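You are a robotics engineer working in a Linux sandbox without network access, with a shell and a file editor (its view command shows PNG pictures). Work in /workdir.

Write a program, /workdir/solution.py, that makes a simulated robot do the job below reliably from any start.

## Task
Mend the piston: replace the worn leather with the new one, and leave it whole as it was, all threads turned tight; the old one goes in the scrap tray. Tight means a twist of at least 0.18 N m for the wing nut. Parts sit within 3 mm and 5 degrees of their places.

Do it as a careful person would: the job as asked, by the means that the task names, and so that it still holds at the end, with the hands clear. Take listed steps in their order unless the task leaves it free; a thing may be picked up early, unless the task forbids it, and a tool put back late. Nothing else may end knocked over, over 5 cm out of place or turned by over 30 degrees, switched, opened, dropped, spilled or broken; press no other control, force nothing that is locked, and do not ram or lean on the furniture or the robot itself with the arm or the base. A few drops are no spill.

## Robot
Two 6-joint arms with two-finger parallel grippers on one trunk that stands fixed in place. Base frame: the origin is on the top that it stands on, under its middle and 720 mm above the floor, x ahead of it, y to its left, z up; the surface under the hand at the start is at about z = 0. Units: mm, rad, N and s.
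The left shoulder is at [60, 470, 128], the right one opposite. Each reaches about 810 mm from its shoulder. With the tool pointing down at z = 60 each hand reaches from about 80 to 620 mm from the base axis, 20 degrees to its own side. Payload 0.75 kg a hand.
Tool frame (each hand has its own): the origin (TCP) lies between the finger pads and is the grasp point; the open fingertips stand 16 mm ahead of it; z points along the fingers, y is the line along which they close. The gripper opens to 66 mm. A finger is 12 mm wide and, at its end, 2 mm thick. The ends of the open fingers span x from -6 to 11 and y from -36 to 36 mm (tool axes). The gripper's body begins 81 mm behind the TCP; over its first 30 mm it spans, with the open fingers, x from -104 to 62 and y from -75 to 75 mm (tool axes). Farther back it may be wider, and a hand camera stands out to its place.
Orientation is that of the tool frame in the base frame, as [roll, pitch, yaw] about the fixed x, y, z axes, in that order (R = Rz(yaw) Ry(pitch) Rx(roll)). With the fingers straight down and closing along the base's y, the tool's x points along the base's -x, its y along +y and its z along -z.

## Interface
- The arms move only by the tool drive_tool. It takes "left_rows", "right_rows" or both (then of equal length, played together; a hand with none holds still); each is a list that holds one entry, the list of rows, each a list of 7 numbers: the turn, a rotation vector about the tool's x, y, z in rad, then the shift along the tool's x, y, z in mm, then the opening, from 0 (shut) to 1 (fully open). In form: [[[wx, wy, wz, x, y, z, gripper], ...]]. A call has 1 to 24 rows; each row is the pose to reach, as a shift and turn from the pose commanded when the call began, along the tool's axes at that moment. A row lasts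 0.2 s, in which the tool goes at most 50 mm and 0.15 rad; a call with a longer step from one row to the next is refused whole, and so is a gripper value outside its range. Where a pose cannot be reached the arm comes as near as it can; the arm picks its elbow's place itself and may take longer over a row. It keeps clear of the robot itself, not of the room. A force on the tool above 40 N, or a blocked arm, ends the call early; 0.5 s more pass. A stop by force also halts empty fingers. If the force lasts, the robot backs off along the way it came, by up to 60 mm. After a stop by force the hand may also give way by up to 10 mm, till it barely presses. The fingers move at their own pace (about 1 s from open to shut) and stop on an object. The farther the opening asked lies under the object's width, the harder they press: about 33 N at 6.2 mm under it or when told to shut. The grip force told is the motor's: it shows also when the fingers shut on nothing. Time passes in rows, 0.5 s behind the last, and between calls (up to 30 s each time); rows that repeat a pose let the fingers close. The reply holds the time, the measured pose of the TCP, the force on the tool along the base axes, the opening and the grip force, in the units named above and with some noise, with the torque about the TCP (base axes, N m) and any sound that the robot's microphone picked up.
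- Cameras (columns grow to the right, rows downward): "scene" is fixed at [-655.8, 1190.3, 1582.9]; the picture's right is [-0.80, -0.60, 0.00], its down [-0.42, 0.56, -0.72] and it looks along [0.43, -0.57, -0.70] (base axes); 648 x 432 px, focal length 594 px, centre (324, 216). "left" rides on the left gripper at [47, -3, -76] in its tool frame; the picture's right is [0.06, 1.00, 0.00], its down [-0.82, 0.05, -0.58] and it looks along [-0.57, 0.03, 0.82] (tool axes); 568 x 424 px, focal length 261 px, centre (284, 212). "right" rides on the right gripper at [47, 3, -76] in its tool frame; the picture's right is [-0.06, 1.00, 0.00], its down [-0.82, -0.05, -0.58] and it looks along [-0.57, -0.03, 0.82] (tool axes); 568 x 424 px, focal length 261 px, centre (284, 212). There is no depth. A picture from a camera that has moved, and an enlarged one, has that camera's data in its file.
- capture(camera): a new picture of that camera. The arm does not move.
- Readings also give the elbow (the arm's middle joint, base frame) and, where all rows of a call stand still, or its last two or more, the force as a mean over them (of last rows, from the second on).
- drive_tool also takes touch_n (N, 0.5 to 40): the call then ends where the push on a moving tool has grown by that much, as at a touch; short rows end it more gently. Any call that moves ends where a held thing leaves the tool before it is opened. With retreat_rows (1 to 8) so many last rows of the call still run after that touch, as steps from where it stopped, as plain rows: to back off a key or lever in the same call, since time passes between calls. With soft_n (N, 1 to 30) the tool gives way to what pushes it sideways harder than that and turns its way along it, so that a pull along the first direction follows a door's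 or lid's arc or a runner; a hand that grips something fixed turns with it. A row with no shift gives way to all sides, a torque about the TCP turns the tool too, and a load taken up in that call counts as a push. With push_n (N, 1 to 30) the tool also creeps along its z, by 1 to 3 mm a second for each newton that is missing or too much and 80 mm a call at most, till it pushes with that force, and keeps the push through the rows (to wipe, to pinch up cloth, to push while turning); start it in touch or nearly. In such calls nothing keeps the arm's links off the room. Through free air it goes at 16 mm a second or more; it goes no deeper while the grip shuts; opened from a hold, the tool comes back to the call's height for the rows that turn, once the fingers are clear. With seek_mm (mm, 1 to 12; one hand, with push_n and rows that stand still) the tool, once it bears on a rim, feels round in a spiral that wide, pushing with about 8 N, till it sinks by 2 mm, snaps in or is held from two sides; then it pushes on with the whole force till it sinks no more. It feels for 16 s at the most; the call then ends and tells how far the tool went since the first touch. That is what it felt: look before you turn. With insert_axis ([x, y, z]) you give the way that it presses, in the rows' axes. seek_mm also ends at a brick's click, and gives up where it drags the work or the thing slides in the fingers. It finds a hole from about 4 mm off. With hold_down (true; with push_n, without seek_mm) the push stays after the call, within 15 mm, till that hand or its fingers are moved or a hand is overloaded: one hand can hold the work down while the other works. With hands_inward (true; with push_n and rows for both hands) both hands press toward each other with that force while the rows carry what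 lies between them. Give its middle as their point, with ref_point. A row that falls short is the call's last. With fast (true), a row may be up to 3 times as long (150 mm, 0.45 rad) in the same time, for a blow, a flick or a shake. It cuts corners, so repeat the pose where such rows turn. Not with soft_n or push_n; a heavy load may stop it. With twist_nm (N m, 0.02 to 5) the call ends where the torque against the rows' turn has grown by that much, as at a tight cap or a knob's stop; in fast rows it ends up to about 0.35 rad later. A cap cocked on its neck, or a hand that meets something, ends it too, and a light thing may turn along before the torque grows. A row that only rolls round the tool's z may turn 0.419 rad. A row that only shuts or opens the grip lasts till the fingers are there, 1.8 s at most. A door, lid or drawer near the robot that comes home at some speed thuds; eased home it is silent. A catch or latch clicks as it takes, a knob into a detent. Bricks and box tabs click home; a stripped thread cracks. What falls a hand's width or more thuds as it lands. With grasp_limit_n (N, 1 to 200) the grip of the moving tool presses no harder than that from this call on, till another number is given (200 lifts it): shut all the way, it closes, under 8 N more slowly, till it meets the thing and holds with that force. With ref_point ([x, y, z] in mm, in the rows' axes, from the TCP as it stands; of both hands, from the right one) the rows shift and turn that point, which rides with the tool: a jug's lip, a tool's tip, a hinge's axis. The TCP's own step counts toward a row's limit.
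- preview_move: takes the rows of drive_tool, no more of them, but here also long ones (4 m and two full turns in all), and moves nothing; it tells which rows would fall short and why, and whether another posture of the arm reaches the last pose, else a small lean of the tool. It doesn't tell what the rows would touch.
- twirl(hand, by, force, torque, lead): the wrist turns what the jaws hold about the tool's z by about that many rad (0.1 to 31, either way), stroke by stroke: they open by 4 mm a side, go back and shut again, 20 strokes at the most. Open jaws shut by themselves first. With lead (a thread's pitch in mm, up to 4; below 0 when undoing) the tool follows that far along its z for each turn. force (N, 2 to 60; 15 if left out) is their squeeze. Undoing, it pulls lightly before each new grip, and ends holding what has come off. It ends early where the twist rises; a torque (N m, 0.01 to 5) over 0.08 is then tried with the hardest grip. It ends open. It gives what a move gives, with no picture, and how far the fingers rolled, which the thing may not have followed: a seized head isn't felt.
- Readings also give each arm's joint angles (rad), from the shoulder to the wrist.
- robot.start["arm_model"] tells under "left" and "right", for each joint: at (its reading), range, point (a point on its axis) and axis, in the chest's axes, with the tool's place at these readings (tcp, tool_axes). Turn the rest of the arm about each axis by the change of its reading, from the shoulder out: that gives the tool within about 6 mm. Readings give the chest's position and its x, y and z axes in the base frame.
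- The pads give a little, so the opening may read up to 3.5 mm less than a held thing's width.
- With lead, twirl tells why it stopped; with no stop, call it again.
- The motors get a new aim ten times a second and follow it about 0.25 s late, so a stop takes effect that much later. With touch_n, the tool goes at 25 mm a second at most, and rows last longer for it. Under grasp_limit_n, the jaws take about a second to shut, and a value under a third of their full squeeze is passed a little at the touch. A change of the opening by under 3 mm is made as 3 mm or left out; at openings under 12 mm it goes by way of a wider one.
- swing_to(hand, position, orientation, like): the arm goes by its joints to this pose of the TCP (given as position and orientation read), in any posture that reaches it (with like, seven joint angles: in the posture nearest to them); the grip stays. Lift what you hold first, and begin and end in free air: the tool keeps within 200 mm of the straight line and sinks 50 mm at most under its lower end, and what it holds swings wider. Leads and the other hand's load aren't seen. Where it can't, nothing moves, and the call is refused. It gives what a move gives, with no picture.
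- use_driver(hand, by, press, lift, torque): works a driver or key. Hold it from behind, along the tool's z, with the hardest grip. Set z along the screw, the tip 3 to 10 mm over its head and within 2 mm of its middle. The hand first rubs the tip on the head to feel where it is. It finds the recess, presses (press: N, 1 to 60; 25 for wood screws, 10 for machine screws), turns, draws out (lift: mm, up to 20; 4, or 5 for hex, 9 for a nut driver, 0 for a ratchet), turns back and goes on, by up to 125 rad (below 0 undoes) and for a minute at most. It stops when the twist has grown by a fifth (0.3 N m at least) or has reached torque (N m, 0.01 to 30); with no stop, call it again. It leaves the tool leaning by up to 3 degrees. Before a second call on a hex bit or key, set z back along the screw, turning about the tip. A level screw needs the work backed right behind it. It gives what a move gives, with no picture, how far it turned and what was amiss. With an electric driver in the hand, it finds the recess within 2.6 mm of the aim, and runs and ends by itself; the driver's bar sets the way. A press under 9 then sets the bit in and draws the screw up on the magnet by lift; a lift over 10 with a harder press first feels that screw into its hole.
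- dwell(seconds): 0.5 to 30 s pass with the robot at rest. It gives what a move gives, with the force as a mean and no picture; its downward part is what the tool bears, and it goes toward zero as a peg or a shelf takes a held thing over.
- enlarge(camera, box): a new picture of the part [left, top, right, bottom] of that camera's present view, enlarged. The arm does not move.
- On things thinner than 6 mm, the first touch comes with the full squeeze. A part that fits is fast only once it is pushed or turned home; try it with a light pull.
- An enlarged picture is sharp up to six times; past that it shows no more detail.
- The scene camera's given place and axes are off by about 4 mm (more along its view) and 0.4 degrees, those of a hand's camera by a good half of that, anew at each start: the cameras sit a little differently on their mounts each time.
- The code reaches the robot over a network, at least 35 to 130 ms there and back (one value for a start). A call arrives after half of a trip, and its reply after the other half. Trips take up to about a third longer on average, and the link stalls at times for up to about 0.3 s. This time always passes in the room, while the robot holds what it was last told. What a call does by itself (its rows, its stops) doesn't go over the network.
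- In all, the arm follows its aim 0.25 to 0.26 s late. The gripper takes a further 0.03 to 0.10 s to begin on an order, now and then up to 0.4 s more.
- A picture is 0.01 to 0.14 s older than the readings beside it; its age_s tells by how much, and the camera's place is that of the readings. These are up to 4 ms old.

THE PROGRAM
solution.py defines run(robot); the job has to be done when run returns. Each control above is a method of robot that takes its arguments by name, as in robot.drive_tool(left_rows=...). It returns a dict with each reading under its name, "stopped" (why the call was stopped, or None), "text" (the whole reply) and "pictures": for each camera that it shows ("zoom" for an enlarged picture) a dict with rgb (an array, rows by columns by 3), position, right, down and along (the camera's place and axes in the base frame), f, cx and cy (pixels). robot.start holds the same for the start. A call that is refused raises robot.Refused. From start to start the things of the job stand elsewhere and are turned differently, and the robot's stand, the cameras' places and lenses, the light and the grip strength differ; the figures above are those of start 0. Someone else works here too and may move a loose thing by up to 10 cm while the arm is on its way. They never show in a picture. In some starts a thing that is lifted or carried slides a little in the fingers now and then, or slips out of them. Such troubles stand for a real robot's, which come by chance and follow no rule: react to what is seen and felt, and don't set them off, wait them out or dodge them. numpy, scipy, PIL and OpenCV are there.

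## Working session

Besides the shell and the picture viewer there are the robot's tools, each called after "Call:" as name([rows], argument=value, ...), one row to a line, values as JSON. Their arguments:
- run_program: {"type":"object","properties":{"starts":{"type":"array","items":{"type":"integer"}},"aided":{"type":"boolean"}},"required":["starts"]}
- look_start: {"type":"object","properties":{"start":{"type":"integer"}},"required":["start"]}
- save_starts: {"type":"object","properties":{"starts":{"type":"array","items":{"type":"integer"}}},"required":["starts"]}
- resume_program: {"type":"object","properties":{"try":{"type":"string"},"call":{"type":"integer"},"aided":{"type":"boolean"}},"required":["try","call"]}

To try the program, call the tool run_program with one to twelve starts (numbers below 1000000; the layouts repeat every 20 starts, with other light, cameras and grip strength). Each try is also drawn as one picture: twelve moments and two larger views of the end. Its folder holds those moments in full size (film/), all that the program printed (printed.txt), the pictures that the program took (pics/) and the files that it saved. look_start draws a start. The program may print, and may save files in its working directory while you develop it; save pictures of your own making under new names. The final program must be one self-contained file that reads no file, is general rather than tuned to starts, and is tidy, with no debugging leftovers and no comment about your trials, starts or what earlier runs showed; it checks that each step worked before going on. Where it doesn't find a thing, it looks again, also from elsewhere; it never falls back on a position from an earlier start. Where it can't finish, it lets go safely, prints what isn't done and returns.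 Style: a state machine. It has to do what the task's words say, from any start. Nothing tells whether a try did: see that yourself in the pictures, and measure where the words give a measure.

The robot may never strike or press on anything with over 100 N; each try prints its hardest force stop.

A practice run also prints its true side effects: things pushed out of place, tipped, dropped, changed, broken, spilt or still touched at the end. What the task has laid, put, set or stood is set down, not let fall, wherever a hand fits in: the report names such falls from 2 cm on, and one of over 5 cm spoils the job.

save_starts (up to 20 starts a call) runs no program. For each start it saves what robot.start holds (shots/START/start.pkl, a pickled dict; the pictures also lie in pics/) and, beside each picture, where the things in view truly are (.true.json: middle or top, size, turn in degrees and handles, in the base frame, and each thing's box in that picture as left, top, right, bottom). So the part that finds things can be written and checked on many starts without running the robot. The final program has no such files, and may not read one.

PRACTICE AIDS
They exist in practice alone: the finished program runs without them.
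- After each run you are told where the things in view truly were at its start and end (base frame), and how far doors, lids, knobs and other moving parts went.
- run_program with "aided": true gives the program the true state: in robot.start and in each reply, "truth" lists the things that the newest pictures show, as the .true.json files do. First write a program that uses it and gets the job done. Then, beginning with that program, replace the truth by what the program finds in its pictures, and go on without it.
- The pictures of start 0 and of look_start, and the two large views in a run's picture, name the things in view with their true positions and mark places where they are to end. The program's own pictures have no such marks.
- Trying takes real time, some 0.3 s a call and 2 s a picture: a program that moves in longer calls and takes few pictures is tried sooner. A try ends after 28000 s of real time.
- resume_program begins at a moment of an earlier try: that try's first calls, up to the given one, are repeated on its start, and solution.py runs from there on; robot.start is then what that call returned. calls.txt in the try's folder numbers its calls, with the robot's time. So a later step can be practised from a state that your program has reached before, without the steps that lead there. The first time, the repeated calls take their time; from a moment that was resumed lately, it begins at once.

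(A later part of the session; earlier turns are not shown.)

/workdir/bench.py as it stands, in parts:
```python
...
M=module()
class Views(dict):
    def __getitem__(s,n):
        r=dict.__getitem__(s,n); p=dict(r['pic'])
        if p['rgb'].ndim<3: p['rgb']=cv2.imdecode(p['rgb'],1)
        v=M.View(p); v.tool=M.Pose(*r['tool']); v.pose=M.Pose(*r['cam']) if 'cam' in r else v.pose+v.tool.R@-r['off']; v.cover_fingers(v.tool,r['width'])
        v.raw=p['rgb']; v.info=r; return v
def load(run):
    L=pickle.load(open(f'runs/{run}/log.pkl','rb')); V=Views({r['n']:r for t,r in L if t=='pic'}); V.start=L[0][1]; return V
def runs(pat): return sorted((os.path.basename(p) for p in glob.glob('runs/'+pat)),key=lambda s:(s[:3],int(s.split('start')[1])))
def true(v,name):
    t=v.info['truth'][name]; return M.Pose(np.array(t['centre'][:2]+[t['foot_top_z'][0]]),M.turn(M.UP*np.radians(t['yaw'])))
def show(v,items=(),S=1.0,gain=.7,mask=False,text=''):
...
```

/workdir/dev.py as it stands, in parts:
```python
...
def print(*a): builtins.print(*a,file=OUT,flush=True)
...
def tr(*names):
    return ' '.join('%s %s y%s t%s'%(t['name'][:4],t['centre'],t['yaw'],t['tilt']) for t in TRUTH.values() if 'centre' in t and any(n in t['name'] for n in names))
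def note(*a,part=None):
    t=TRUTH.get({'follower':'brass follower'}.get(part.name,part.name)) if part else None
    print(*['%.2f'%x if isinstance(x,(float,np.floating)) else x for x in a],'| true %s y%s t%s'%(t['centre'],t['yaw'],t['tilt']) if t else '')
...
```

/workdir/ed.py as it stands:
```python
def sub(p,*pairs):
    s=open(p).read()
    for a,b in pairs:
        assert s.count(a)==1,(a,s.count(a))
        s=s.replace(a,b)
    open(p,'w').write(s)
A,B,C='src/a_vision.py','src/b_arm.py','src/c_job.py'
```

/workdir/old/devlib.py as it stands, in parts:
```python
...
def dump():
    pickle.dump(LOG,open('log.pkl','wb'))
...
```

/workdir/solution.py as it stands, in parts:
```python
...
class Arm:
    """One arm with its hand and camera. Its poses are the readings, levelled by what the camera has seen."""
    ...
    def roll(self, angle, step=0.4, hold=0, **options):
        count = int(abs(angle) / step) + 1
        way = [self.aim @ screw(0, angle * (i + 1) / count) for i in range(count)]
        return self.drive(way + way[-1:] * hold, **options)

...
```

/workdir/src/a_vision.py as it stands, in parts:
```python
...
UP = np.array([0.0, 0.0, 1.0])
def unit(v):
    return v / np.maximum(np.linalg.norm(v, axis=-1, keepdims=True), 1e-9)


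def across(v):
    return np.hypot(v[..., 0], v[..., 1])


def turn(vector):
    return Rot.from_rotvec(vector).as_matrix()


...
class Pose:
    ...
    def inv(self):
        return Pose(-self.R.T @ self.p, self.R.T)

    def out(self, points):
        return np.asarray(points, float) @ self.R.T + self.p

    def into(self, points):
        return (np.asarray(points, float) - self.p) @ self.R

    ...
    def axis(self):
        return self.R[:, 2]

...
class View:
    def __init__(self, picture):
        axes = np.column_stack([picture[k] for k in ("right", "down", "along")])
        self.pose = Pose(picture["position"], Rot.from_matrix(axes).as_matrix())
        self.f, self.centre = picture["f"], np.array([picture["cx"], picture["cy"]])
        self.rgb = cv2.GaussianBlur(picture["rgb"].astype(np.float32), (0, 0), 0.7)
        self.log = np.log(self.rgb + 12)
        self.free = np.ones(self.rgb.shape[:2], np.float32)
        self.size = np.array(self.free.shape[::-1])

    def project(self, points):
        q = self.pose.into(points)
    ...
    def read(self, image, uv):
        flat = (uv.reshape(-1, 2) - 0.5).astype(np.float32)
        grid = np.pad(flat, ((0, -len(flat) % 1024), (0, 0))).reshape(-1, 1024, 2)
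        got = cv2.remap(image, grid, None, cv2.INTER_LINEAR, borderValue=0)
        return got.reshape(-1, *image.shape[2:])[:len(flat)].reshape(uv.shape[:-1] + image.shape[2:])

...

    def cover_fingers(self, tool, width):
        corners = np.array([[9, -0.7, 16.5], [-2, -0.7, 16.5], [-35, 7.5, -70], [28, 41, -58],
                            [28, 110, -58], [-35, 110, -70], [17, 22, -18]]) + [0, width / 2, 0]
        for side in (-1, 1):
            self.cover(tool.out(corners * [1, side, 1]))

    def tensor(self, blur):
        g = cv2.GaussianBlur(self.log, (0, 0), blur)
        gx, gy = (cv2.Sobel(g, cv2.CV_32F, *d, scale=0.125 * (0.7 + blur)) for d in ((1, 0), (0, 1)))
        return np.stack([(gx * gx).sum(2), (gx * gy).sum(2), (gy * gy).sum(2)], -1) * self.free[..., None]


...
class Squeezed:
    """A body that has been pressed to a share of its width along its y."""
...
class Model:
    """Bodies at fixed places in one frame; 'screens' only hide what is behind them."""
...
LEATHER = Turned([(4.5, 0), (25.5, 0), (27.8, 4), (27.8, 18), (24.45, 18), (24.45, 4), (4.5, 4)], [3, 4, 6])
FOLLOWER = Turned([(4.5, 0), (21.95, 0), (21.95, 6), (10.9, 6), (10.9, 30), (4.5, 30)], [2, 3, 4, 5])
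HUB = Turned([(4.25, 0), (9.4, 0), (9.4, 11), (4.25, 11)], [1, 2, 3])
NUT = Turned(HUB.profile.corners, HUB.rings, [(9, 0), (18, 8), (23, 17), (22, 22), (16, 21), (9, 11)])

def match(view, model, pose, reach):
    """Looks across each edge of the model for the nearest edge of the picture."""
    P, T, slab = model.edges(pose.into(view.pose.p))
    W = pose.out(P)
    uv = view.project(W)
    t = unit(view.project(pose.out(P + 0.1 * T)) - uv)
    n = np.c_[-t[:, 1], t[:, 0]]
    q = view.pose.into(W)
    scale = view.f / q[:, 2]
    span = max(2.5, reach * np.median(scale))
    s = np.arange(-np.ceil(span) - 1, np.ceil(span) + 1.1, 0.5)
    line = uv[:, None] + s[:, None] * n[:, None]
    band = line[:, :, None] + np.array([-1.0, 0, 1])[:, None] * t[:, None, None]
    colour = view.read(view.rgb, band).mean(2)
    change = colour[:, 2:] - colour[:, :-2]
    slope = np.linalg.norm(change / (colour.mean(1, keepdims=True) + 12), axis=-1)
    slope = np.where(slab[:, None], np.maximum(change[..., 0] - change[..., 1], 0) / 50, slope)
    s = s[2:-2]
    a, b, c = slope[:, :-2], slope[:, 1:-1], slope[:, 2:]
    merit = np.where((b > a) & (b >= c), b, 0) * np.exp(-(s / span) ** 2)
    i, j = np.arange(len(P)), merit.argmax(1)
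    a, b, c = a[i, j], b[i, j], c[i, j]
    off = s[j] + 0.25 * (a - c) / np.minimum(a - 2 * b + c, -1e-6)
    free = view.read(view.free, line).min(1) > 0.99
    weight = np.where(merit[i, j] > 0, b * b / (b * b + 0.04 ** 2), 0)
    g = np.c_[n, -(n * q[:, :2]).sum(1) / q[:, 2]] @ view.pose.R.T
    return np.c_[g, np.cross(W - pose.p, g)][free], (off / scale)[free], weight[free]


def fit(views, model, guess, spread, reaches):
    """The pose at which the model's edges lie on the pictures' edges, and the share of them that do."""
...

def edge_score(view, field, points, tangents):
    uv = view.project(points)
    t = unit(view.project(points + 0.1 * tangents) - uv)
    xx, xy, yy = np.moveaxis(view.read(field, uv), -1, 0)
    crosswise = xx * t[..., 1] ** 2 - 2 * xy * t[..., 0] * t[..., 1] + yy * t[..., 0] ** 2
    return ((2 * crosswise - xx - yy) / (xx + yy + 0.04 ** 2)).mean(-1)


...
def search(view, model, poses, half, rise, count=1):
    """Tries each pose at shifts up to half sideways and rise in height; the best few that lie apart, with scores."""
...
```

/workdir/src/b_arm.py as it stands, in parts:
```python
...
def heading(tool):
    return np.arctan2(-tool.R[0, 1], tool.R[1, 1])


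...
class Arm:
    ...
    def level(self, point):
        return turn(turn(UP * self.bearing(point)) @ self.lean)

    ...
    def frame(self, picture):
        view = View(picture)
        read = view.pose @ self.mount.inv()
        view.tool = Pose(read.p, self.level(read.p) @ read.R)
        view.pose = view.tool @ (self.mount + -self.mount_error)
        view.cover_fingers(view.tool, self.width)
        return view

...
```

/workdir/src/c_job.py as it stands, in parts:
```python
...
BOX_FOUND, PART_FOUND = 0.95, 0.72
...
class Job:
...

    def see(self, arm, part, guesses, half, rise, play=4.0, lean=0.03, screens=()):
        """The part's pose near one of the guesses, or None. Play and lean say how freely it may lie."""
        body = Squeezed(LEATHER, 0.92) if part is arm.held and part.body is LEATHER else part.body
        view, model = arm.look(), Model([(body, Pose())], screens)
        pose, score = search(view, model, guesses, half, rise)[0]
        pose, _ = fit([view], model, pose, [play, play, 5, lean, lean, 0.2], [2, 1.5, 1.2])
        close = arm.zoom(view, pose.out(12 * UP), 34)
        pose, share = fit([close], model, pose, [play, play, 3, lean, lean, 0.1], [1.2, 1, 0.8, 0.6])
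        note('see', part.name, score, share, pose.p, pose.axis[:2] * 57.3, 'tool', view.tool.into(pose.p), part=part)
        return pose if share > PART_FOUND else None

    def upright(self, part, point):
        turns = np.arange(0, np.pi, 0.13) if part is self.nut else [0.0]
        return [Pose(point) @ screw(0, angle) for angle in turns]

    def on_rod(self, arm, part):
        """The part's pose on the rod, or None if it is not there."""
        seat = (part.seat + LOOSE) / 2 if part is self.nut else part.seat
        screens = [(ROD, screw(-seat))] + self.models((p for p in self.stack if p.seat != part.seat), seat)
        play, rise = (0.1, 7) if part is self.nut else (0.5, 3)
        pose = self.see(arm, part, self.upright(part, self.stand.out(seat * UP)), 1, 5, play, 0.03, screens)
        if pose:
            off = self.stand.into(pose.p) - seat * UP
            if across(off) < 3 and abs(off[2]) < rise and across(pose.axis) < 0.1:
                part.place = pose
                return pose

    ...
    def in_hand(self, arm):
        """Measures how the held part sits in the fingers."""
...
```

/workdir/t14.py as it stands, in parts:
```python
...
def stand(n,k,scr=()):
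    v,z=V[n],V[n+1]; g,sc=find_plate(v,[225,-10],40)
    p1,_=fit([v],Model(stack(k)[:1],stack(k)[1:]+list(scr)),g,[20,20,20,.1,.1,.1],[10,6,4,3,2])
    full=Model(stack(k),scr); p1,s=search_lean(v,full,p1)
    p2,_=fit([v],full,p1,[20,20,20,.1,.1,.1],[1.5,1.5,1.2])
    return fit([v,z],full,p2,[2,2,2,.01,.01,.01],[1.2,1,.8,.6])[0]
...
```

View /workdir/tmp/a.png

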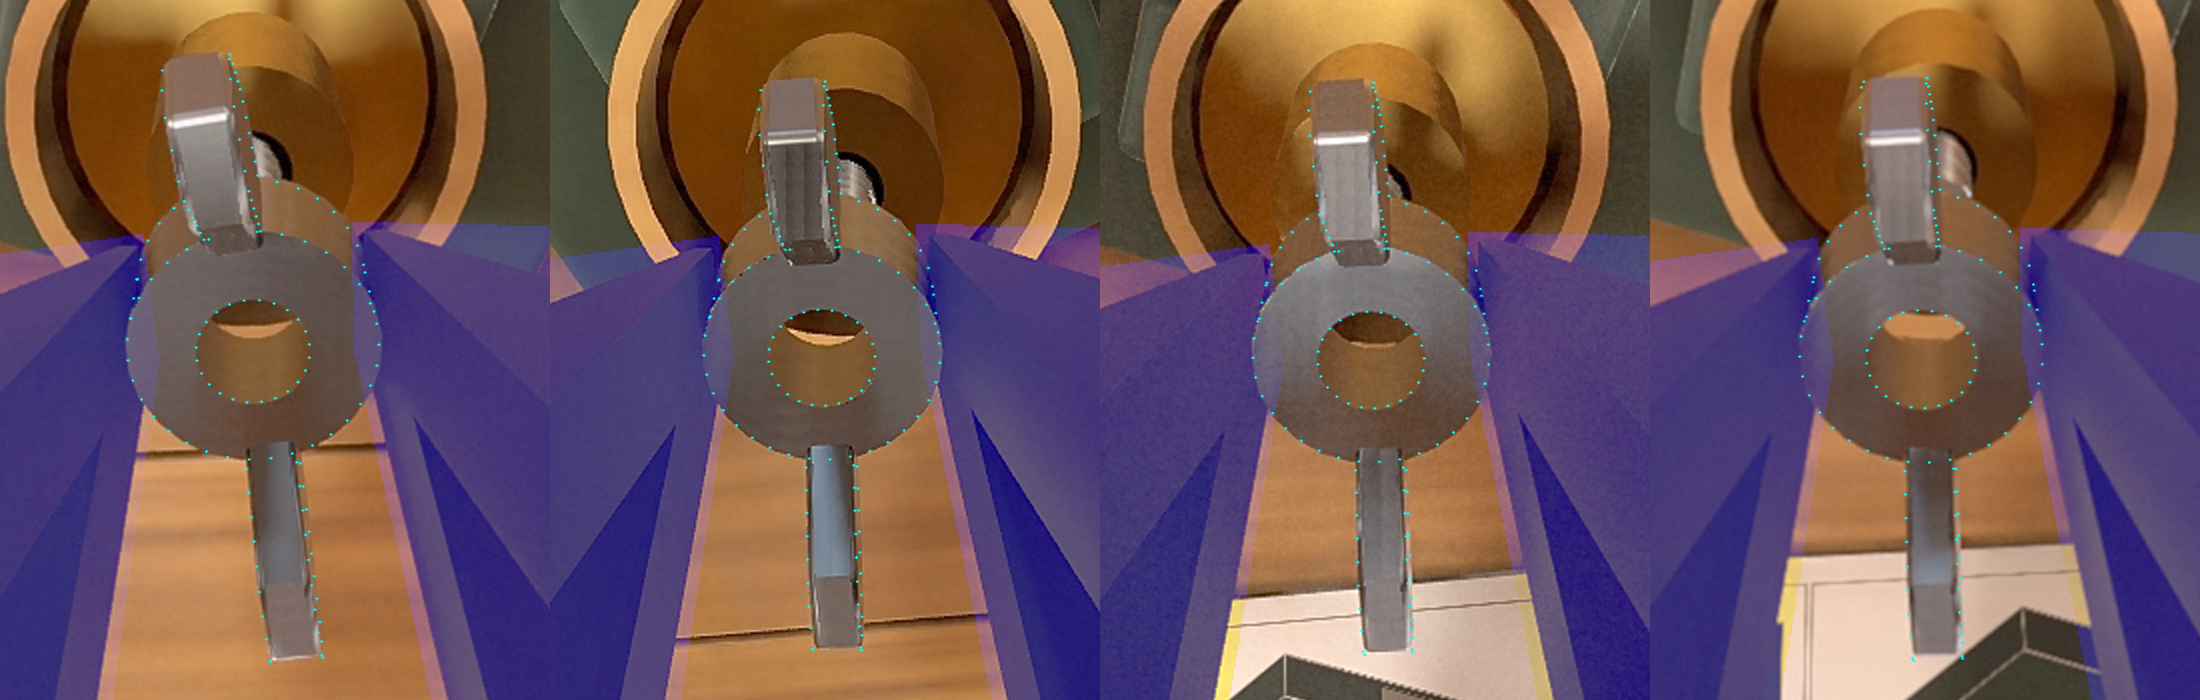

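```bash
cd /workdir && cp -r src old/src_021 && python - <<'E'
from ed import *
sub(A,('''        self.size = np.array(self.free.shape[::-1])
''','''        self.size = np.array(self.free.shape[::-1])
        self.tool, self.gap = self.pose, 0.0
'''),
('''    def cover_fingers(self, tool, width):
''','''    def cover_fingers(self, tool, width):
        self.tool, self.gap = tool, width / 2 + 1.5
'''),
('''    def tensor(self, blur):''','''    def shows(self, points, lines):
        """Whether each point's line of pixels is in plain sight; the fingers hide nothing that lies between them."""
        inside = ((lines > 1) & (lines < self.size - 1)).all((1, 2))
        return (self.read(self.free, lines).min(1) > 0.99) | inside & (np.abs(self.tool.into(points)[:, 1]) < self.gap)

    def tensor(self, blur):'''),
('''    free = view.read(view.free, line).min(1) > 0.99
''','''    free = view.shows(W, line)
'''),
("[1, 2, 3])\nNUT","[0, 1, 2, 3])\nNUT"),
('''def edge_score(''','''def fit_finely(view, model, guess, spread):
    """Like fit, from several depths, since a part that is nearer looks much like one that is larger."""
    def closeness(found):
        _, e, w = match(view, model, found[0], 0.8)
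        return np.sum(w * np.exp(-(e / 0.25) ** 2)) / max(len(w), 30)

    ray = unit(guess.out(10 * UP) - view.pose.p)
    return max((fit([view], model, guess + depth * ray, spread, [1.2, 1, 0.8, 0.6, 0.6]) for depth in (-8, -4, 0, 4, 8)),
               key=closeness)


def edge_score('''))
sub(B,('''        view.tool = Pose(read.p, self.level(read.p) @ read.R)
        view.pose = view.tool @ (self.mount + -self.mount_error)
        view.cover_fingers(view.tool, self.width)
''','''        tool = Pose(read.p, self.level(read.p) @ read.R)
        view.pose = tool @ (self.mount + -self.mount_error)
        view.cover_fingers(tool, self.width)
'''))
s=open(C).read()
a=s.index('    def see(self'); b=s.index('    def upright(')
s=s[:a]+'''    def see(self, arm, part, guesses, half, rise, lean=0.03, screens=()):
        """The part's pose near one of the guesses, or None."""
        body = Squeezed(LEATHER, 0.92) if part is arm.held and part.body is LEATHER else part.body
        view, model = arm.look(), Model([(body, Pose())], screens)
        pose, score = search(view, model, guesses, half, rise)[0]
        pose, _ = fit([view], model, pose, [4, 4, 3, lean, lean, 0.2], [2, 1.5, 1.2])
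        close = arm.zoom(view, pose.out(12 * UP), 34)
        core = Model([(HUB, Pose())], [(NUT, Pose()), *screens]) if part is self.nut else model
        pose, share = fit_finely(close, core, pose, [10, 10, 10, lean, lean, 0.001])
        if part is self.nut:
            pose, share = fit([close], model, pose, [0.01, 0.01, 0.01, 0.001, 0.001, 0.2], [1.5, 1, 0.8, 0.6])
        note('see', part.name, score, share, pose.p, pose.axis[:2] * 57.3, 'tool', view.tool.into(pose.p), part=part)
        return pose if share > PART_FOUND else None

'''+s[b:]
open(C,'w').write(s)
sub(C,('''        play, rise = (0.1, 7) if part is self.nut else (0.5, 3)
        pose = self.see(arm, part, self.upright(part, self.stand.out(seat * UP)), 1, 5, play, 0.03, screens)
''','''        rise = 7 if part is self.nut else 3
        pose = self.see(arm, part, self.upright(part, self.stand.out(seat * UP)), 1, 5, screens=screens)
'''))
E
cat > replay.py <<'E'
from bench import *
import re
NOTES=[]
M.note=lambda *a,part=None: NOTES.append(a)
class Fake:
    def __init__(s,V,n,held=None): s.V,s.n,s.held=V,n,held; s.v=V[n]; s.pose=s.v.tool; s.width=s.v.info['width']; s.lean=np.ones(3)
    def look(s): return s.v
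    def zoom(s,*a): return s.V[s.n+1]
def job():
    J=M.Job.__new__(M.Job); A=M.Arm; M.Arm=lambda *a:None
    class R: Refused=Exception
    J.__init__(R); M.Arm=A; return J
def sees(run):
    """(call no, who, part name, logged pose p) of each see()"""
    V=load(run); I=lambda n: dict.__getitem__(V,n)
    ns=[n for n in V if I(n)['who'].startswith('look<see<')]
    L=[l for l in open(f'runs/{run}/dev.txt') if l.startswith('see ')]
    return V,[(n,I(n)['who'].split('<')[2],re.match(r'see ([a-z ]+) ',l).group(1),l) for n,l in zip(ns,L)]
def part(J,name): return {p.name:p for p in (J.nut,J.follower,J.worn,J.new)}[name]
def tru(v,name): return v.info['truth'][{'follower':'brass follower'}.get(name,name)]
E
cat > t27.py <<'E'
from replay import *
import sys
J=job()
for run in runs(sys.argv[1]):
    V,S=sees(run); out=[]
    for n,who,name,l in S:
        if who=='in_hand' and name==sys.argv[2]:
            p=part(J,name); a=Fake(V,n,p); t=tru(a.v,name)
            yaw=np.radians(t['yaw']) if p is J.nut else M.heading(a.pose)
            a.hold=a.pose.inv()@M.Pose(a.pose.out([2.5,0,p.grip]),M.turn(M.UP*yaw))
            try: J.in_hand(a)
            except M.Trouble: out.append('FAIL'); continue
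            h=a.hold; out.append('%.1f,%.1f,%.1f/%.0f(%d)%.2f'%(*h.p,np.degrees(M.across((a.pose@h).axis)),t['tilt'],NOTES[-1][3]))
    print(run[9:].ljust(2),*out[:7])
E
python t27.py '021*' 'wing nut'
```

```text
3  2.5,0.2,15.6/0(0)0.94 3.4,0.1,16.4/1(1)0.94 3.1,0.0,16.8/1(1)0.93
5  2.3,-0.0,15.8/0(0)0.91 3.4,-0.1,17.4/1(0)0.94 3.2,-0.1,17.5/2(2)0.91 3.1,-0.0,17.2/1(1)0.93 2.9,-0.1,17.4/0(0)0.91
6  2.1,-0.2,21.2/0(0)0.96 2.1,-0.2,18.3/0(0)0.95 2.1,-0.3,18.3/3(2)0.93 2.2,-0.2,18.0/0(0)0.95 2.2,-0.3,18.1/2(2)0.93 2.2,-0.2,18.2/2(2)0.95 2.0,-0.4,18.7/1(1)0.92
8  1.9,-0.2,18.8/1(0)0.96 1.9,-0.2,18.7/1(1)0.95 1.0,0.2,20.7/1(1)0.95
9  1.9,0.1,15.6/0(0)0.95 3.2,0.1,17.9/1(1)0.95 3.3,-0.1,18.1/4(4)0.94 3.4,-0.0,17.9/4(4)0.94 2.6,0.0,17.7/0(1)0.95 2.2,-0.1,18.6/0(1)0.94
10 2.2,0.1,16.3/1(1)0.94 2.3,0.0,17.9/1(0)0.96 2.2,0.1,17.7/1(1)0.94 2.3,0.1,17.5/0(0)0.95 2.3,0.1,17.3/1(0)0.95 2.2,0.1,17.4/2(2)0.95 2.3,0.1,17.2/2(2)0.94
11 1.5,0.1,22.1/1(1)0.92 2.9,0.0,19.8/0(0)0.95 2.9,-0.0,19.7/1(1)0.94
12 2.4,0.1,17.8/0(0)0.95 2.6,-0.0,18.0/0(0)0.95 2.7,-0.0,17.8/1(1)0.94
13 2.1,-0.0,18.5/0(0)0.92 2.3,-0.1,18.6/1(0)0.95 2.4,-0.1,18.5/0(1)0.93 2.3,-0.1,18.7/0(1)0.95 2.1,0.0,19.1/0(0)0.95
14 2.1,-0.1,17.9/1(0)0.92 2.5,-0.2,18.2/0(0)0.93 2.6,-0.1,18.1/2(3)0.90
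```

```bash
cd /workdir && python t27.py '021*' follower & cd /workdir; python t27.py '02[01]*' 'new leather' > tmp/o.txt; wait; cat tmp/o.txt
```

```text
3  2.4,0.1,31.3/1(1)0.95 3.3,0.3,28.7/1(1)0.93 3.2,0.3,29.0/0(1)0.93
5  2.9,-0.0,30.4/0(1)0.96 2.8,0.1,29.5/1(0)0.95 2.8,0.1,29.5/0(0)0.94
6  1.4,-0.2,30.1/0(0)0.95 2.4,-0.2,29.3/0(0)0.95 2.4,-0.2,29.4/0(0)0.94
8  1.1,0.0,29.2/0(0)0.96 0.6,-0.2,29.0/0(1)0.97 0.5,-0.2,29.0/0(0)0.98
9  1.3,0.0,29.9/0(0)0.98 2.1,0.0,33.2/1(1)0.96 2.1,0.0,33.2/0(0)0.97
10 1.4,0.1,31.1/0(0)0.98 2.2,0.2,30.5/1(0)0.97 2.2,0.2,30.7/0(1)0.97
11 1.1,0.1,30.1/0(0)0.97 2.2,-0.0,29.1/1(0)0.96 2.2,-0.1,29.2/0(0)0.96
12 2.4,0.0,31.5/0(0)0.97 2.3,0.1,29.2/1(0)0.97 2.3,-0.0,29.1/0(0)0.97 2.3,0.0,29.0/0(0)0.98 2.3,-0.0,29.2/0(0)0.97
13 0.7,0.1,29.6/0(0)0.96 1.5,-0.0,29.0/0(1)0.97 1.4,0.0,29.3/0(0)0.98
14 1.6,-0.1,28.3/1(0)0.97 2.5,-0.1,30.1/1(1)0.91 2.5,-0.1,30.3/0(0)0.93
0  2.7,-0.0,17.7/1(1)0.96 2.4,-0.0,18.2/1(1)0.96
1  1.6,-0.3,20.0/1(0)0.96 1.7,-0.3,20.0/0(0)0.98 3.2,-0.3,21.7/2(1)0.96 3.2,-0.4,21.8/1(0)0.98
4  2.8,-0.0,19.9/0(0)0.99 2.8,-0.1,19.9/0(0)0.99
7  3.3,0.1,20.5/4(0)0.79 2.0,-0.0,18.9/2(2)0.93
3  2.5,0.1,17.4/2(0)0.97 2.3,0.1,17.4/0(2)0.97
5  3.6,-0.1,17.5/2(0)0.98 3.4,-0.2,17.7/0(2)0.98
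6  3.3,-0.2,18.3/2(0)0.97 2.9,-0.2,18.7/0(1)0.97
8  1.3,-0.3,18.4/0(1)0.96 1.2,-0.2,18.7/3(3)0.96 1.2,-0.2,18.3/1(0)0.95 1.1,-0.3,18.4/3(3)0.97 1.2,-0.2,18.3/1(1)0.95 1.2,-0.3,18.4/2(3)0.96
9  2.7,0.1,17.7/1(0)0.91 2.6,0.1,17.8/2(3)0.92 2.6,0.3,17.7/1(1)0.91 2.7,-0.0,17.9/3(3)0.91 2.7,0.1,17.6/1(1)0.90 2.5,0.1,17.9/2(3)0.91 2.6,0.1,17.7/0(1)0.91
10 3.2,0.1,18.2/1(1)0.99 2.6,-0.1,15.6/9(10)0.96 2.7,-0.2,15.4/0(2)0.98 1.4,-0.0,15.6/2(3)0.98
11 3.0,0.0,18.3/2(0)0.99 3.1,0.0,18.3/0(1)0.98
12 1.8,0.2,19.7/1(0)0.98 1.7,0.2,19.9/0(0)0.98
13 2.7,-0.0,17.7/1(1)0.99 2.7,-0.0,17.9/0(1)0.99
14 2.9,-0.3,17.5/2(0)0.98 2.9,-0.3,17.4/2(3)0.98 2.9,-0.2,17.3/0(1)0.97 2.7,-0.2,17.6/0(1)0.98
```

```bash
cd /workdir && for s in 8 9 10 14; do echo == $s $(grep -m1 -o "true \[[^]]*\]" runs/021_start$s/dev.txt | head -1) $(python - <<E
from bench import *
V=load('021_start$s'); print(dict.__getitem__(V,min(V))['truth']['clamped piston rod']['centre'])
E
); sed -n '/STATE FIT_LEATHER/,/STATE FIT_FOLL/p' runs/021_start$s/dev.txt | grep -E "^(threading|seated|caught)" | cut -c1-150; done; sed -n '/STATE FIT_LEATHER/,/STATE FIT_FOLL/p' runs/021_start8/dev.txt | grep -A32 -m1 "settle<put_on" | cut -c1-140 | sed 's/<fit_part//'
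```

```text
== 8 true [250.0, -179.0, 17.0] [189.0, -19.0, 59.0]
threading 115.07 [  0.26   0.02 115.07] | true [188.0, -18.0, 126.0] y167.0 t3
threading 115.14 [  0.94  -0.14 115.14] | true [189.0, -19.0, 126.0] y167.0 t3
threading 114.45 [  1.05  -0.52 114.45] | true [189.0, -19.0, 125.0] y167.0 t3
seated 64.88 [ 0.76  0.79 64.88] | true [188.0, -19.0, 79.0] y168.0 t0
== 9 true [183.0, -203.0, 17.0] [170.0, -26.0, 59.0]
threading 115.20 [ -0.16  -0.04 115.2 ] | true [169.0, -26.0, 125.0] y-142.0 t3
threading 115.90 [  0.79  -0.23 115.9 ] | true [170.0, -27.0, 126.0] y-142.0 t3
threading 115.25 [  1.53  -0.09 115.25] | true [171.0, -27.0, 125.0] y-142.0 t3
threading 115.37 [ -0.36   0.02 115.37] | true [169.0, -26.0, 125.0] y-142.0 t3
threading 115.46 [  0.21  -0.09 115.46] | true [170.0, -27.0, 126.0] y-142.0 t3
threading 115.06 [  0.82   0.75 115.06] | true [170.0, -26.0, 126.0] y-142.0 t3
threading 116.73 [ -1.55   0.17 116.73] | true [167.0, -26.0, 126.0] y-136.0 t8
threading 112.34 [  0.89  -0.51 112.34] | true [171.0, -27.0, 123.0] y-135.0 t1
caught 93.28 | true [170.0, -26.0, 105.0] y-135.0 t2
seated 66.80 [ 1.19 -0.17 66.8 ] | true [171.0, -26.0, 79.0] y-135.0 t0
== 10 true [344.0, -199.0, 17.0] [219.0, -37.0, 59.0]
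threading 115.76 [  0.06   0.02 115.76] | true [218.0, -36.0, 125.0] y46.0 t10
threading 112.14 [  0.69  -0.88 112.14] | true [219.0, -36.0, 124.0] y44.0 t3
seated 65.49 [ 1.25 -1.9  65.49] | true [218.0, -37.0, 104.0] y41.0 t11
== 14 true [184.0, -182.0, 17.0] [203.0, -38.0, 59.0]
threading 115.97 [  0.    -0.35 115.97] | true [202.0, -39.0, 126.0] y-137.0 t3
threading 112.20 [  0.08  -0.01 112.2 ] | true [203.0, -39.0, 123.0] y-136.0 t1
seated 67.89 [ 0.3   0.63 67.89] | true [203.0, -38.0, 79.0] y-136.0 t0
  #320 settle<put_on r t 415.5 p [185.8 -20.8 148.8] lead [  5 -49   7  -9  -6   0] F [2.4 8.8 0.6] Mz 0.0 q7 1.29 w 49.5 15.2
  #321 slide<put_on r t 416.7 p [186.2 -20.2 145.6] lead [  3 -46   6  -2  -2  -5] F [2.9 8.2 1.8] Mz -0.02 q7 1.30 w 49.5 14.8
  #322 slide<put_on r t 417.9 p [184.8 -21.  140.3] lead [-3 -3 -6  1  8 -3] F [ 0.1 -0.3  0.4] Mz 0.02 q7 1.29 w 49.5 15.1
  #323 slide<put_on r t 419.1 p [185.1 -20.5 138.5] lead [-4 -4  2 -1 -7 -3] F [-1.4 -0.7 10.4] Mz 0.02 q7 1.29 w 49.2 14.8
see new leather 0.71 0.96 [185.07 -21.09 119.98] [-3.02  0.83] tool [ 1.14 -0.23 18.7 ] | true [188.0, -18.0, 126.0] y167.0 t3
threading 115.07 [  0.26   0.02 115.07] | true [188.0, -18.0, 126.0] y167.0 t3
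  #326 strain<put_on r t 420.6 p [186.7 -20.4 142.8] lead [ -4 -39 -13   6   6  -8] F [-1.8 -2.2 -3.8] Mz -0.02 q7 1.26 w 49.5 14.9
  #327 strain<put_on r t 421.8 p [184.7 -20.  146. ] lead [ -2 -41 -16   2  10  -8] F [-0.7 -1.9 -4.5] Mz -0.05 q7 1.26 w 49.5 14.7
  #328 strain<put_on r t 423.1 p [185.7 -20.4 151.8] lead [ -1 -44 -12  -5   4  -3] F [-0.4 -2.3 -3.4] Mz -0.01 q7 1.26 w 49.5 15.2
see new leather 0.72 0.76 [183.91 -20.4  130.5 ] [2.88 0.14] tool [ 1.5  -0.31 21.54] | true [188.0, -18.0, 139.0] y167.0 t0
  #331 settle<put_on r t 424.6 p [187.3 -20.8 150.6] lead [  5 -46   1  -4   0  -1] F [2.3 7.9 1.8] Mz 0.0 q7 1.29 w 49.5 15.0
  #332 settle<put_on r t 425.8 p [184.9 -20.5 150.8] lead [  3 -47   2   3   4  -3] F [3.6 8.4 0.6] Mz -0.02 q7 1.29 w 49.5 15.0
  #333 settle<put_on r t 427.0 p [184.8 -21.3 150.9] lead [ -4 -46  -4   5   3  -4] F [ 1.2  5.2 -1.7] Mz -0.05 q7 1.29 w 49.5 14.6
  #334 settle<put_on r t 428.2 p [185.1 -21.2 151. ] lead [ -3 -29  -6   2  -1  -5] F [1.6 2.6 0.5] Mz -0.05 q7 1.29 w 49.5 15.2
  #335 slide<put_on r t 429.4 p [185.7 -20.5 148.7] lead [ 0 -5  2 -4 -2 -6] F [0.3 1.9 2.8] Mz 0.0 q7 1.29 w 49.5 14.9
  #336 slide<put_on r t 430.6 p [186.3 -21.1 145.9] lead [  1 -13   2   1  -2  -9] F [0.5 1.6 2.9] Mz -0.05 q7 1.29 w 49.5 14.5
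  #337 slide<put_on r t 431.8 p [185.1 -20.6 140.6] lead [  0 -11   3   0  -2  -5] F [-0.6 -1.9  0.2] Mz -0.05 q7 1.28 w 49.5 15.1
  #338 slide<put_on r t 433.0 p [185.7 -21.  138.3] lead [ -2 -38   3   0  -1  -4] F [2.1 6.4 1.1] Mz -0.03 q7 1.29 w 49.5 15.1
see new leather 0.72 0.97 [185.74 -21.25 120.05] [-2.74  0.01] tool [ 1.01 -0.32 18.54] | true [189.0, -19.0, 126.0] y167.0 t3
threading 115.14 [  0.94  -0.14 115.14] | true [189.0, -19.0, 126.0] y167.0 t3
  #341 strain<put_on r t 434.5 p [185.2 -20.3 141.8] lead [ -3  -3 -19   1  12   3] F [-2.4 -5.6 -1.3] Mz 0.01 q7 1.25 w 49.5 15.0
  #342 strain<put_on r t 435.7 p [186.1 -20.  149.8] lead [ -3 -38 -11  -1   2  -4] F [ 0.6  0.8 -2.7] Mz -0.01 q7 1.27 w 49.5 14.5
see new leather 0.72 0.77 [184.53 -20.01 128.12] [ 2.45 -0.49] tool [ 1.39 -0.27 21.74] | true [188.0, -18.0, 137.0] y167.0 t1
  #345 settle<put_on r t 437.3 p [186.8 -20.6 149.8] lead [  4 -43   1  -6  -3  -3] F [2.1 4.5 0.4] Mz 0.0 q7 1.29 w 49.5 15.1
  #346 slide<put_on r t 438.5 p [186.5 -20.4 146.6] lead [  1 -47   5   0  -5  -8] F [3.7 8.5 2. ] Mz 0.0 q7 1.29 w 49.5 14.5
  #347 slide<put_on r t 439.7 p [185.6 -20.  143.8] lead [ -4 -47   8   2  -4  -5] F [2.1 6.6 0.3] Mz 0.0 q7 1.28 w 49.5 15.5
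  #348 slide<put_on r t 440.9 p [186.6 -21.5 141.4] lead [ -2 -30   7  -2  -7  -6] F [1.2 5.8 1.5] Mz -0.04 q7 1.29 w 49.5 15.4
  #349 slide<put_on r t 442.1 p [186.6 -21.2 138. ] lead [ 2 -3  3 -1 -3 -6] F [0.  0.  4.3] Mz -0.01 q7 1.29 w 49.5 14.7
see new leather 0.72 0.94 [185.85 -21.63 119.36] [-2.41  0.22] tool [ 1.15 -0.3  18.51] | true [189.0, -19.0, 125.0] y167.0 t3
threading 114.45 [  1.05  -0.52 114.45] | true [189.0, -19.0, 125.0] y167.0 t3
  #352 strain<put_on r t 443.6 p [187.  -20.6 135.5] lead [-1  2  4  3 -2 -3] F [0.  0.2 8.4] Mz 0.05 q7 1.26 w 49.5 14.7
  #353 strain<put_on r t 444.8 p [186.7 -20.3 131.6] lead [ 2  4  9  3 -8 -2] F [ 0.6 -0.5  8.2] Mz 0.02 q7 1.26 w 49.2 14.9
  #354 strain<put_on r t 446.0 p [187.1 -20.2 125.8] lead [ 1  4  8  2 -5 -4] F [-0.8  0.5  8.6] Mz 0.0 q7 1.26 w 49.2 14.7
```

```bash
cd /workdir && for s in 3 5 6 8 9 10 11 13; do echo "== $s" $(grep -E "^(stroke False|tighten)" runs/021_start$s/dev.txt | awk '{if($1=="stroke") printf "S@%s ", $(NF-1); else printf "%s@%s ", $2, substr($(NF-1),2,4)}'); done; sed -n '/STATE TIGHTEN/,$p' runs/021_start13/dev.txt | grep -E "^(see|stand|STATE|stroke)" | cut -c1-150 | head; sed -n '/STATE TIGHTEN/,$p' runs/021_start11/dev.txt | grep -E "tighten" | grep "^  #" | tail -12 | cut -c1-150
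```

```text
== 3 S@y177.0 0.11@175. 0.09@169. 0.08@169. -0.01@169. 0.04@169. 0.14@168. 0.20@163. 0.27@162. 0.21@159. 0.22@157. 0.25@154. 0.30@151. 0.32@149. 0.30@146. 0.29@145. 0.30@145. 0.46@145.
== 5 S@y175.0 0.07@175. 0.05@175. -0.03@175. 0.10@175. 0.29@174. 0.23@172. 0.29@171. 0.35@169. 0.40@167.
== 6 S@y148.0 0.09@148. 0.04@148. -0.03@148. 0.13@148. 0.27@148. 0.20@148. 0.26@148. 0.21@148. 0.19@148. 0.40@146.
== 8 S@y173.0 0.09@168. 0.14@165. 0.05@165. 0.08@165. 0.08@165. 0.29@165. 0.34@164. 0.21@163. 0.29@162. 0.21@161. 0.12@158. 0.22@154. 0.19@154. 0.39@153.
== 9 S@y143.0 0.13@142. 0.03@142. -0.02@142. 0.03@142. 0.28@140. 0.21@138. 0.31@136. 0.36@134.
== 10 S@y171.0 0.07@170. 0.03@170. 0.03@170. 0.04@170. 0.24@168. 0.21@167. 0.27@165. 0.24@164. 0.30@164. 0.29@162. 0.37@160.
== 11 S@y131.0 0.12@131. 0.08@131. 0.00@131. 0.14@131. 0.30@131. 0.26@131. 0.23@131. 0.19@131. 0.15@129. 0.62@127.
== 13 S@y170.0 S@y163.0 0.12@163. 0.03@163. 0.03@163. 0.12@163. 0.35@163. 0.30@163. 0.25@163. 0.22@163. 0.21@163. 0.08@161. 0.34@158. 0.55@156.
STATE TIGHTEN 
stand 1.41 0.95 [270.48 -39.2  118.97] [-0.56 -0.04] 
see wing nut 0.56 0.88 [269.07 -39.22 108.42] [ 0.48 -0.65] tool [ 5.32  1.81 40.71] | true [274.0, -43.0, 115.0] y170.0 t0
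STATE SCREW_DOWN 
stand 1.37 0.95 [269.89 -39.35 119.35] [-0.07  0.01] 
see wing nut 0.57 0.94 [269.85 -39.37 105.89] [ 0.31 -1.01] tool [ 2.8   0.32 44.66] | true [274.0, -43.0, 115.0] y170.0 t0
stand 1.40 0.94 [269.86 -39.31 118.97] [-0.06  0.01] 
stand 1.38 0.92 [271.08 -40.49 118.88] [ 1.26 -0.06] 
stroke False | true [274.0, -43.0, 115.0] y163.0 t0
STATE TIGHTEN 
  #607 roll<tighten<work r t 799.8 p [280.4 -12.1 122.3] lead [ -1 -14  -7   3  -2   7] F [-2.  -4.9 -2.1] Mz 0.12 q7 -1.09 w 17.8 23.8
  #608 roll<tighten<work r t 801.0 p [280.5 -12.  122.3] lead [  0 -13 -10   2   1  11] F [-1.5 -4.5 -2.3] Mz 0.08 q7 -0.99 w 17.6 24.4
  #609 roll<tighten<work r t 802.1 p [280.7 -11.7 122.2] lead [  0 -14  -8   3   1  -3] F [1.  0.6 1.9] Mz 0.0 q7 -0.88 w 17.1 24.3
  #610 roll<tighten<work r t 803.3 p [280.9 -11.5 122.5] lead [  1 -14  -6   1   1   8] F [-0.8 -3.2 -2. ] Mz 0.14 q7 -0.79 w 16.8 23.8
  #611 roll<tighten<work r t 804.5 p [281.  -11.3 122.5] lead [ -1 -14  -8   5   3  23] F [ 0.3 -1.3  0.1] Mz 0.3 q7 -0.71 w 16.9 24.5
  #612 roll<tighten<work r t 805.6 p [281.2 -11.5 122.5] lead [  1 -15  -5   3  -1  24] F [-2.  -6.  -4.3] Mz 0.26 q7 -0.66 w 17.2 23.5
  #613 roll<tighten<work r t 806.8 p [281.4 -11.8 122.6] lead [  1 -15  -6   4  -1  19] F [-2.4 -6.5 -4.4] Mz 0.23 q7 -0.60 w 17.6 23.9
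  #614 roll<tighten<work r t 808.0 p [281.5 -11.8 122.4] lead [  1 -14  -7   3   2  24] F [1.5 1.1 3.2] Mz 0.19 q7 -0.56 w 17.7 24.0
  #615 roll<tighten<work r t 809.2 p [281.7 -11.7 122.3] lead [  2 -14  -8   2   3  17] F [2.9 3.6 6.6] Mz 0.15 q7 -0.45 w 18.0 23.3
  #616 roll<tighten<work r t 810.4 p [281.7 -12.1 122.4] lead [  2 -15  -6   4   0  48] F [-0.9 -4.   0.6] Mz 0.62 q7 -0.38 w 18.4 24.0
  #617 roll<tighten<work r t 811.2 p [281.7 -12.1 122.4] lead [  2 -15  -6   3  -1   9] F [-0.2 -1.8  1.1] Mz 0.21 q7 -0.38 w 18.4 24.2
  #618 jaws<tighten<work r t 812.5 p [281.1 -11.7 122.4] lead [  1 -15  -6   1  -1   1] F [-0.4 -1.5 -0.3] Mz -0.03 q7 -0.38 w 65.8 0.0
```

```bash
cd /workdir && cat > exp8.py <<'E'


def run(robot):
    a=Arm(robot,'right'); a.opening=0.0
    for i in range(22):
        a.roll(0.025,hold=2)
        robot.capture(camera='right')
        print('T',a.moment[2],a.joints[6],tr('wing','clamped','follower'))
        if a.moment[2]>1.3: break
E
cat src/*.py exp8.py dev.py > solution.py; grep -n "^61[5-7]" runs/021_start11/calls.txt | cut -c1-200
```

```text
615:615 809.2 s drive_tool
616:616 810.4 s drive_tool
617:617 811.2 s drive_tool
```

Call:
resume_program(try="021_start11", call=615, aided=true)

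```text
start 11: the program ran to its end; ended at 837 s after 46 calls; force stops 0; side effects: plunger nut is still touched; picture: runs/022_start11/film.png
truly, at the start (base frame, mm): clamped piston rod middle [280.0, -13.0, 59.0], turned -92.0 degrees; new leather middle [190.0, -187.0, 17.0], turned 93.0 degrees; brass follower middle [280.0, -13.0, 89.0], turned -93.0 degrees; wing nut middle [280.0, -13.0, 115.0], turned -92.0 degrees; worn leather middle [280.0, -13.0, 79.0], turned -93.0 degrees; plunger scrap top [156.0, 157.0, 4.0], turned -99.0 degrees; piston leaflet middle [460.0, -20.0, 133.0], turned -88.0 degrees; scrap tray middle [156.0, 157.0, 14.0], turned -99.0 degrees; spares board middle [204.0, -209.0, 15.0], turned -92.0 degrees
truly, at the end (base frame, mm): clamped piston rod middle [280.0, -13.0, 59.0], turned -93.0 degrees; new leather middle [280.0, -12.0, 79.0], turned 95.0 degrees; brass follower middle [280.0, -12.0, 89.0], turned -94.0 degrees; wing nut middle [280.0, -13.0, 115.0], turned 102.0 degrees; worn leather middle [163.0, 156.0, 13.0], turned -99.0 degrees; plunger scrap top [156.0, 157.0, 4.0], turned -99.0 degrees; piston leaflet middle [460.0, -20.0, 133.0], turned -88.0 degrees; scrap tray middle [156.0, 157.0, 14.0], turned -99.0 degrees; spares board middle [204.0, -209.0, 15.0], turned -92.0 degrees; white collecting cup middle [515.0, 445.0, 25.0], turned -90.0 degrees
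```

```bash
cd /workdir && grep "^T" runs/022_start11/dev.txt | sed 's/\[[^]]*\]//g' | cut -c1-100; grep "^  #" runs/022_start11/dev.txt | cut -c135-300 | sort | uniq | head -5
```

```text
T 0.34 -0.438 clam  y-93.0 t0 bras  y-94.0 t0 wing  y129.0 t0
T 0.45 -0.414 clam  y-93.0 t0 bras  y-94.0 t0 wing  y128.0 t0
T 0.55 -0.401 clam  y-93.0 t0 bras  y-94.0 t0 wing  y128.0 t0
T 0.16 -0.349 clam  y-93.0 t0 bras  y-94.0 t0 wing  y125.0 t0
T 0.44 -0.347 clam  y-93.0 t0 bras  y-94.0 t0 wing  y125.0 t0
T 0.69 -0.333 clam  y-93.0 t0 bras  y-94.0 t0 wing  y125.0 t0
T 0.77 -0.312 clam  y-93.0 t0 bras  y-94.0 t0 wing  y123.0 t0
T 0.45 -0.276 clam  y-93.0 t0 bras  y-94.0 t0 wing  y121.0 t0
T 0.44 -0.246 clam  y-93.0 t0 bras  y-94.0 t0 wing  y120.0 t0
T 0.69 -0.237 clam  y-93.0 t0 bras  y-94.0 t0 wing  y119.0 t0
T 0.98 -0.227 clam  y-93.0 t0 bras  y-94.0 t0 wing  y119.0 t0
T 0.33 -0.161 clam  y-93.0 t0 bras  y-94.0 t0 wing  y115.0 t0
T 0.55 -0.155 clam  y-93.0 t0 bras  y-94.0 t0 wing  y114.0 t0
T 0.41 -0.11 clam  y-93.0 t0 bras  y-94.0 t0 wing  y112.0 t0
T 0.59 -0.105 clam  y-93.0 t0 bras  y-94.0 t0 wing  y112.0 t0
T 0.85 -0.098 clam  y-93.0 t0 bras  y-94.0 t0 wing  y111.0 t0
T 0.49 -0.044 clam  y-93.0 t0 bras  y-94.0 t0 wing  y108.0 t0
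T 0.69 -0.038 clam  y-93.0 t0 bras  y-94.0 t0 wing  y108.0 t0
T 1.0 -0.031 clam  y-93.0 t0 bras  y-94.0 t0 wing  y107.0 t0
T 0.68 0.016 clam  y-93.0 t0 bras  y-94.0 t0 wing  y105.0 t0
T 0.92 0.023 clam  y-93.0 t0 bras  y-94.0 t0 wing  y104.0 t0
T 0.64 0.066 clam  y-93.0 t0 bras  y-94.0 t0 wing  y102.0 t0
```

```bash
cd /workdir && cat > exp8.py <<'E'


def run(robot):
    a=Arm(robot,'right'); a.opening=0.0
    for i in range(60):
        a.roll(0.04,hold=1)
        if i%4==3: robot.capture(camera='right')
        print('T',a.moment[2],a.joints[6],tr('wing','clamped') if i%4==3 else '')
        if a.moment[2]>2.6: break
E
cat src/*.py exp8.py dev.py > solution.py
```

```text
(no output)
```

Call:
resume_program(try="021_start11", call=615, aided=true)

```text
start 11: the program ran to its end; ended at 870 s after 77 calls; force stops 0; side effects: plunger nut is still touched; picture: runs/023_start11/film.png
truly, at the start (base frame, mm): clamped piston rod middle [280.0, -13.0, 59.0], turned -92.0 degrees; new leather middle [190.0, -187.0, 17.0], turned 93.0 degrees; brass follower middle [280.0, -13.0, 89.0], turned -93.0 degrees; wing nut middle [280.0, -13.0, 115.0], turned -92.0 degrees; worn leather middle [280.0, -13.0, 79.0], turned -93.0 degrees; plunger scrap top [156.0, 157.0, 4.0], turned -99.0 degrees; piston leaflet middle [460.0, -20.0, 133.0], turned -88.0 degrees; scrap tray middle [156.0, 157.0, 14.0], turned -99.0 degrees; spares board middle [204.0, -209.0, 15.0], turned -92.0 degrees
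truly, at the end (base frame, mm): clamped piston rod middle [274.0, -5.0, 59.0], turned -129.0 degrees; new leather middle [275.0, -5.0, 79.0], turned 59.0 degrees; brass follower middle [275.0, -5.0, 89.0], turned -131.0 degrees; wing nut middle [274.0, -5.0, 115.0], turned 7.0 degrees; worn leather middle [163.0, 156.0, 13.0], turned -99.0 degrees; plunger scrap top [156.0, 157.0, 4.0], turned -99.0 degrees; piston leaflet middle [460.0, -20.0, 133.0], turned -88.0 degrees; scrap tray middle [156.0, 157.0, 14.0], turned -99.0 degrees; spares board middle [204.0, -209.0, 15.0], turned -92.0 degrees; white collecting cup middle [515.0, 445.0, 25.0], turned -90.0 degrees
```

```bash
cd /workdir && grep "^T" runs/023_start11/dev.txt | sed 's/\[[^]]*\]//g; s/t0//g' | awk '{printf "%s ", $2; if (NF>3) print $3,$5,$7}'; grep "^  #" runs/023_start11/dev.txt | cut -c135-300 | grep "[a-z][a-z][a-z]" | head -5
```

```text
0.49 0.62 0.48 0.18 -0.291 y-93.0 y122.0
0.61 0.89 0.65 1.12 -0.192 y-93.0 y117.0
0.56 0.99 1.06 0.55 0.0 y-93.0 y106.0
1.07 0.8 1.36 0.97 0.133 y-93.0 y98.0
1.41 1.16 1.35 1.35 0.271 y-93.0 y91.0
1.31 1.48 1.34 0.86 0.461 y-94.0 y80.0
1.31 1.01 0.99 0.99 0.614 y-94.0 y73.0
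0.97 0.96 0.93 1.02 0.775 y-95.0 y65.0
0.97 1.34 1.56 1.29 0.915 y-96.0 y58.0
1.31 1.6 1.52 1.66 1.045 y-98.0 y52.0
1.72 1.15 1.62 1.6 1.204 y-104.0 y43.0
1.56 1.55 1.7 1.53 1.377 y-111.0 y34.0
1.81 1.61 1.49 1.56 1.536 y-116.0 y25.0
1.71 1.72 1.5 1.71 1.691 y-122.0 y17.0
1.84 1.38 1.57 1.49 1.859 y-129.0 y7.0
```

```bash
cd /workdir && cat > t28.py <<'E'
from replay import *
import sys
J=job(); res={}
for run in runs(sys.argv[1])[int(sys.argv[2])::2]:
    V=load(run); I=lambda n: dict.__getitem__(V,n)
    ns=iter([n for n in V if I(n)['who'].startswith('look<see<')])
    for l in open(f'runs/{run}/dev.txt'):
        if l.startswith('stand '): tip=np.array(re.search(r'\[([^]]*)\]',l).group(1).split(),float)
        if not l.startswith('see '): continue
        n=next(ns); who=I(n)['who'].split('<')[2]; name=re.match(r'see ([a-z ]+) ',l).group(1); p=part(J,name)
        if who=='in_hand': continue
        a=Fake(V,n); t=tru(a.v,name); st=a.v.info['truth']['clamped piston rod']['centre']
        on=np.hypot(t['centre'][0]-st[0],t['centre'][1]-st[1])<3
        if who=='on_rod':
            J.stand=M.Pose(tip-118*M.UP)
            J.stack=[q for q in (J.worn,J.new,J.follower,J.nut) if q.name.replace('follower','brass follower') in a.v.info['truth'] and M.across(np.array(tru(a.v,q.name)['centre'])-st)<3]
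            pose=J.on_rod(a,p); N=NOTES[-1]
            if on and t['tilt']<4 and abs(t['foot_top_z'][0]-p.seat)<8:
                d=N[4]-J.stand.p-[0,0,t['foot_top_z'][0]]; res.setdefault((who,name,'there'),[]).append([bool(pose),N[2],N[3],*d,np.hypot(*N[5])])
            else: res.setdefault((who,name,'absent'),[]).append([bool(pose),N[2],N[3],0,0,0,0])
        elif t['tilt']<4 and not on:
            old=np.array(re.search(r'\[([^]]*)\]',l).group(1).split(),float)
            if M.across(old-np.array(t['centre']))>14: continue
            pose=J.see(a,p,J.upright(p,old*[1,1,0]+[0,0,tip[2]-118+t['foot_top_z'][0]]),7,5); N=NOTES[-1]
            d=N[4]-old; d[2]=N[4][2]-(tip[2]-118+t['foot_top_z'][0])
            res.setdefault((who,name,''),[]).append([bool(pose),N[2],N[3],*d,np.hypot(*N[5])])
pickle.dump(res,open('tmp/r%s.pkl'%sys.argv[2],'wb'))
E
cat > t28b.py <<'E'
import pickle,numpy as np
np.set_printoptions(precision=2,suppress=True,linewidth=200)
R={}
for i in '01':
    for k,v in pickle.load(open(f'tmp/r{i}.pkl','rb')).items(): R.setdefault(k,[]).extend(v)
for k in sorted(R):
    a=np.array(R[k],float); print(' '.join(k).ljust(30),'%d/%d'%(a[:,0].sum(),len(a)),'score %.2f-%.2f share %.2f-%.2f'%(a[:,1].min(),a[:,1].max(),a[:,2].min(),a[:,2].max()),'lat max %.1f'%np.hypot(a[:,3],a[:,4]).max(),'dz %.1f..%.1f sd %.1f'%(a[:,5].min(),a[:,5].max(),a[:,5].std()),'tilt %.1f'%a[:,6].max())
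E
export OMP_NUM_THREADS=1; python t28.py '021*' 0 & python t28.py '021*' 1; wait; python t28b.py
```

```text
fetch follower                 10/10 score 0.75-0.86 share 0.94-0.97 lat max 0.0 dz -3.9..1.2 sd 1.4 tilt 0.8
fetch new leather              10/10 score 0.93-0.97 share 0.93-0.98 lat max 0.0 dz -2.3..1.2 sd 1.1 tilt 0.6
fetch wing nut                 16/16 score 0.47-0.74 share 0.83-0.95 lat max 0.7 dz -2.5..1.8 sd 1.2 tilt 0.6
from_above follower            20/20 score 0.71-0.85 share 0.94-0.98 lat max 0.0 dz -3.9..1.1 sd 1.3 tilt 0.8
from_above new leather         10/10 score 0.95-0.98 share 0.94-0.99 lat max 0.0 dz -2.1..1.2 sd 1.0 tilt 0.5
from_above wing nut            26/26 score 0.43-0.67 share 0.84-0.95 lat max 2.8 dz -2.0..2.1 sd 1.2 tilt 0.6
in_tray worn leather           18/18 score 0.53-0.81 share 0.97-1.00 lat max 0.2 dz -3.5..7.8 sd 2.5 tilt 0.6
on_rod follower absent         0/10 score 0.22-0.37 share 0.49-0.68 lat max 0.0 dz 0.0..0.0 sd 0.0 tilt 0.0
on_rod follower there          20/20 score 0.67-0.91 share 0.95-0.99 lat max 1.1 dz -1.7..-0.7 sd 0.2 tilt 0.6
on_rod new leather absent      0/11 score 0.26-0.71 share 0.32-0.71 lat max 0.0 dz 0.0..0.0 sd 0.0 tilt 0.0
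on_rod new leather there       10/10 score 0.91-0.96 share 0.96-0.99 lat max 0.7 dz -1.1..1.4 sd 0.7 tilt 1.6
on_rod wing nut absent         0/21 score 0.15-0.28 share 0.54-0.74 lat max 0.0 dz 0.0..0.0 sd 0.0 tilt 0.0
on_rod wing nut there          54/54 score 0.47-0.73 share 0.87-0.96 lat max 1.3 dz -0.8..0.5 sd 0.3 tilt 0.6
on_rod worn leather there      10/10 score 0.83-0.88 share 0.93-0.97 lat max 1.1 dz -0.6..0.2 sd 0.3 tilt 0.8
```

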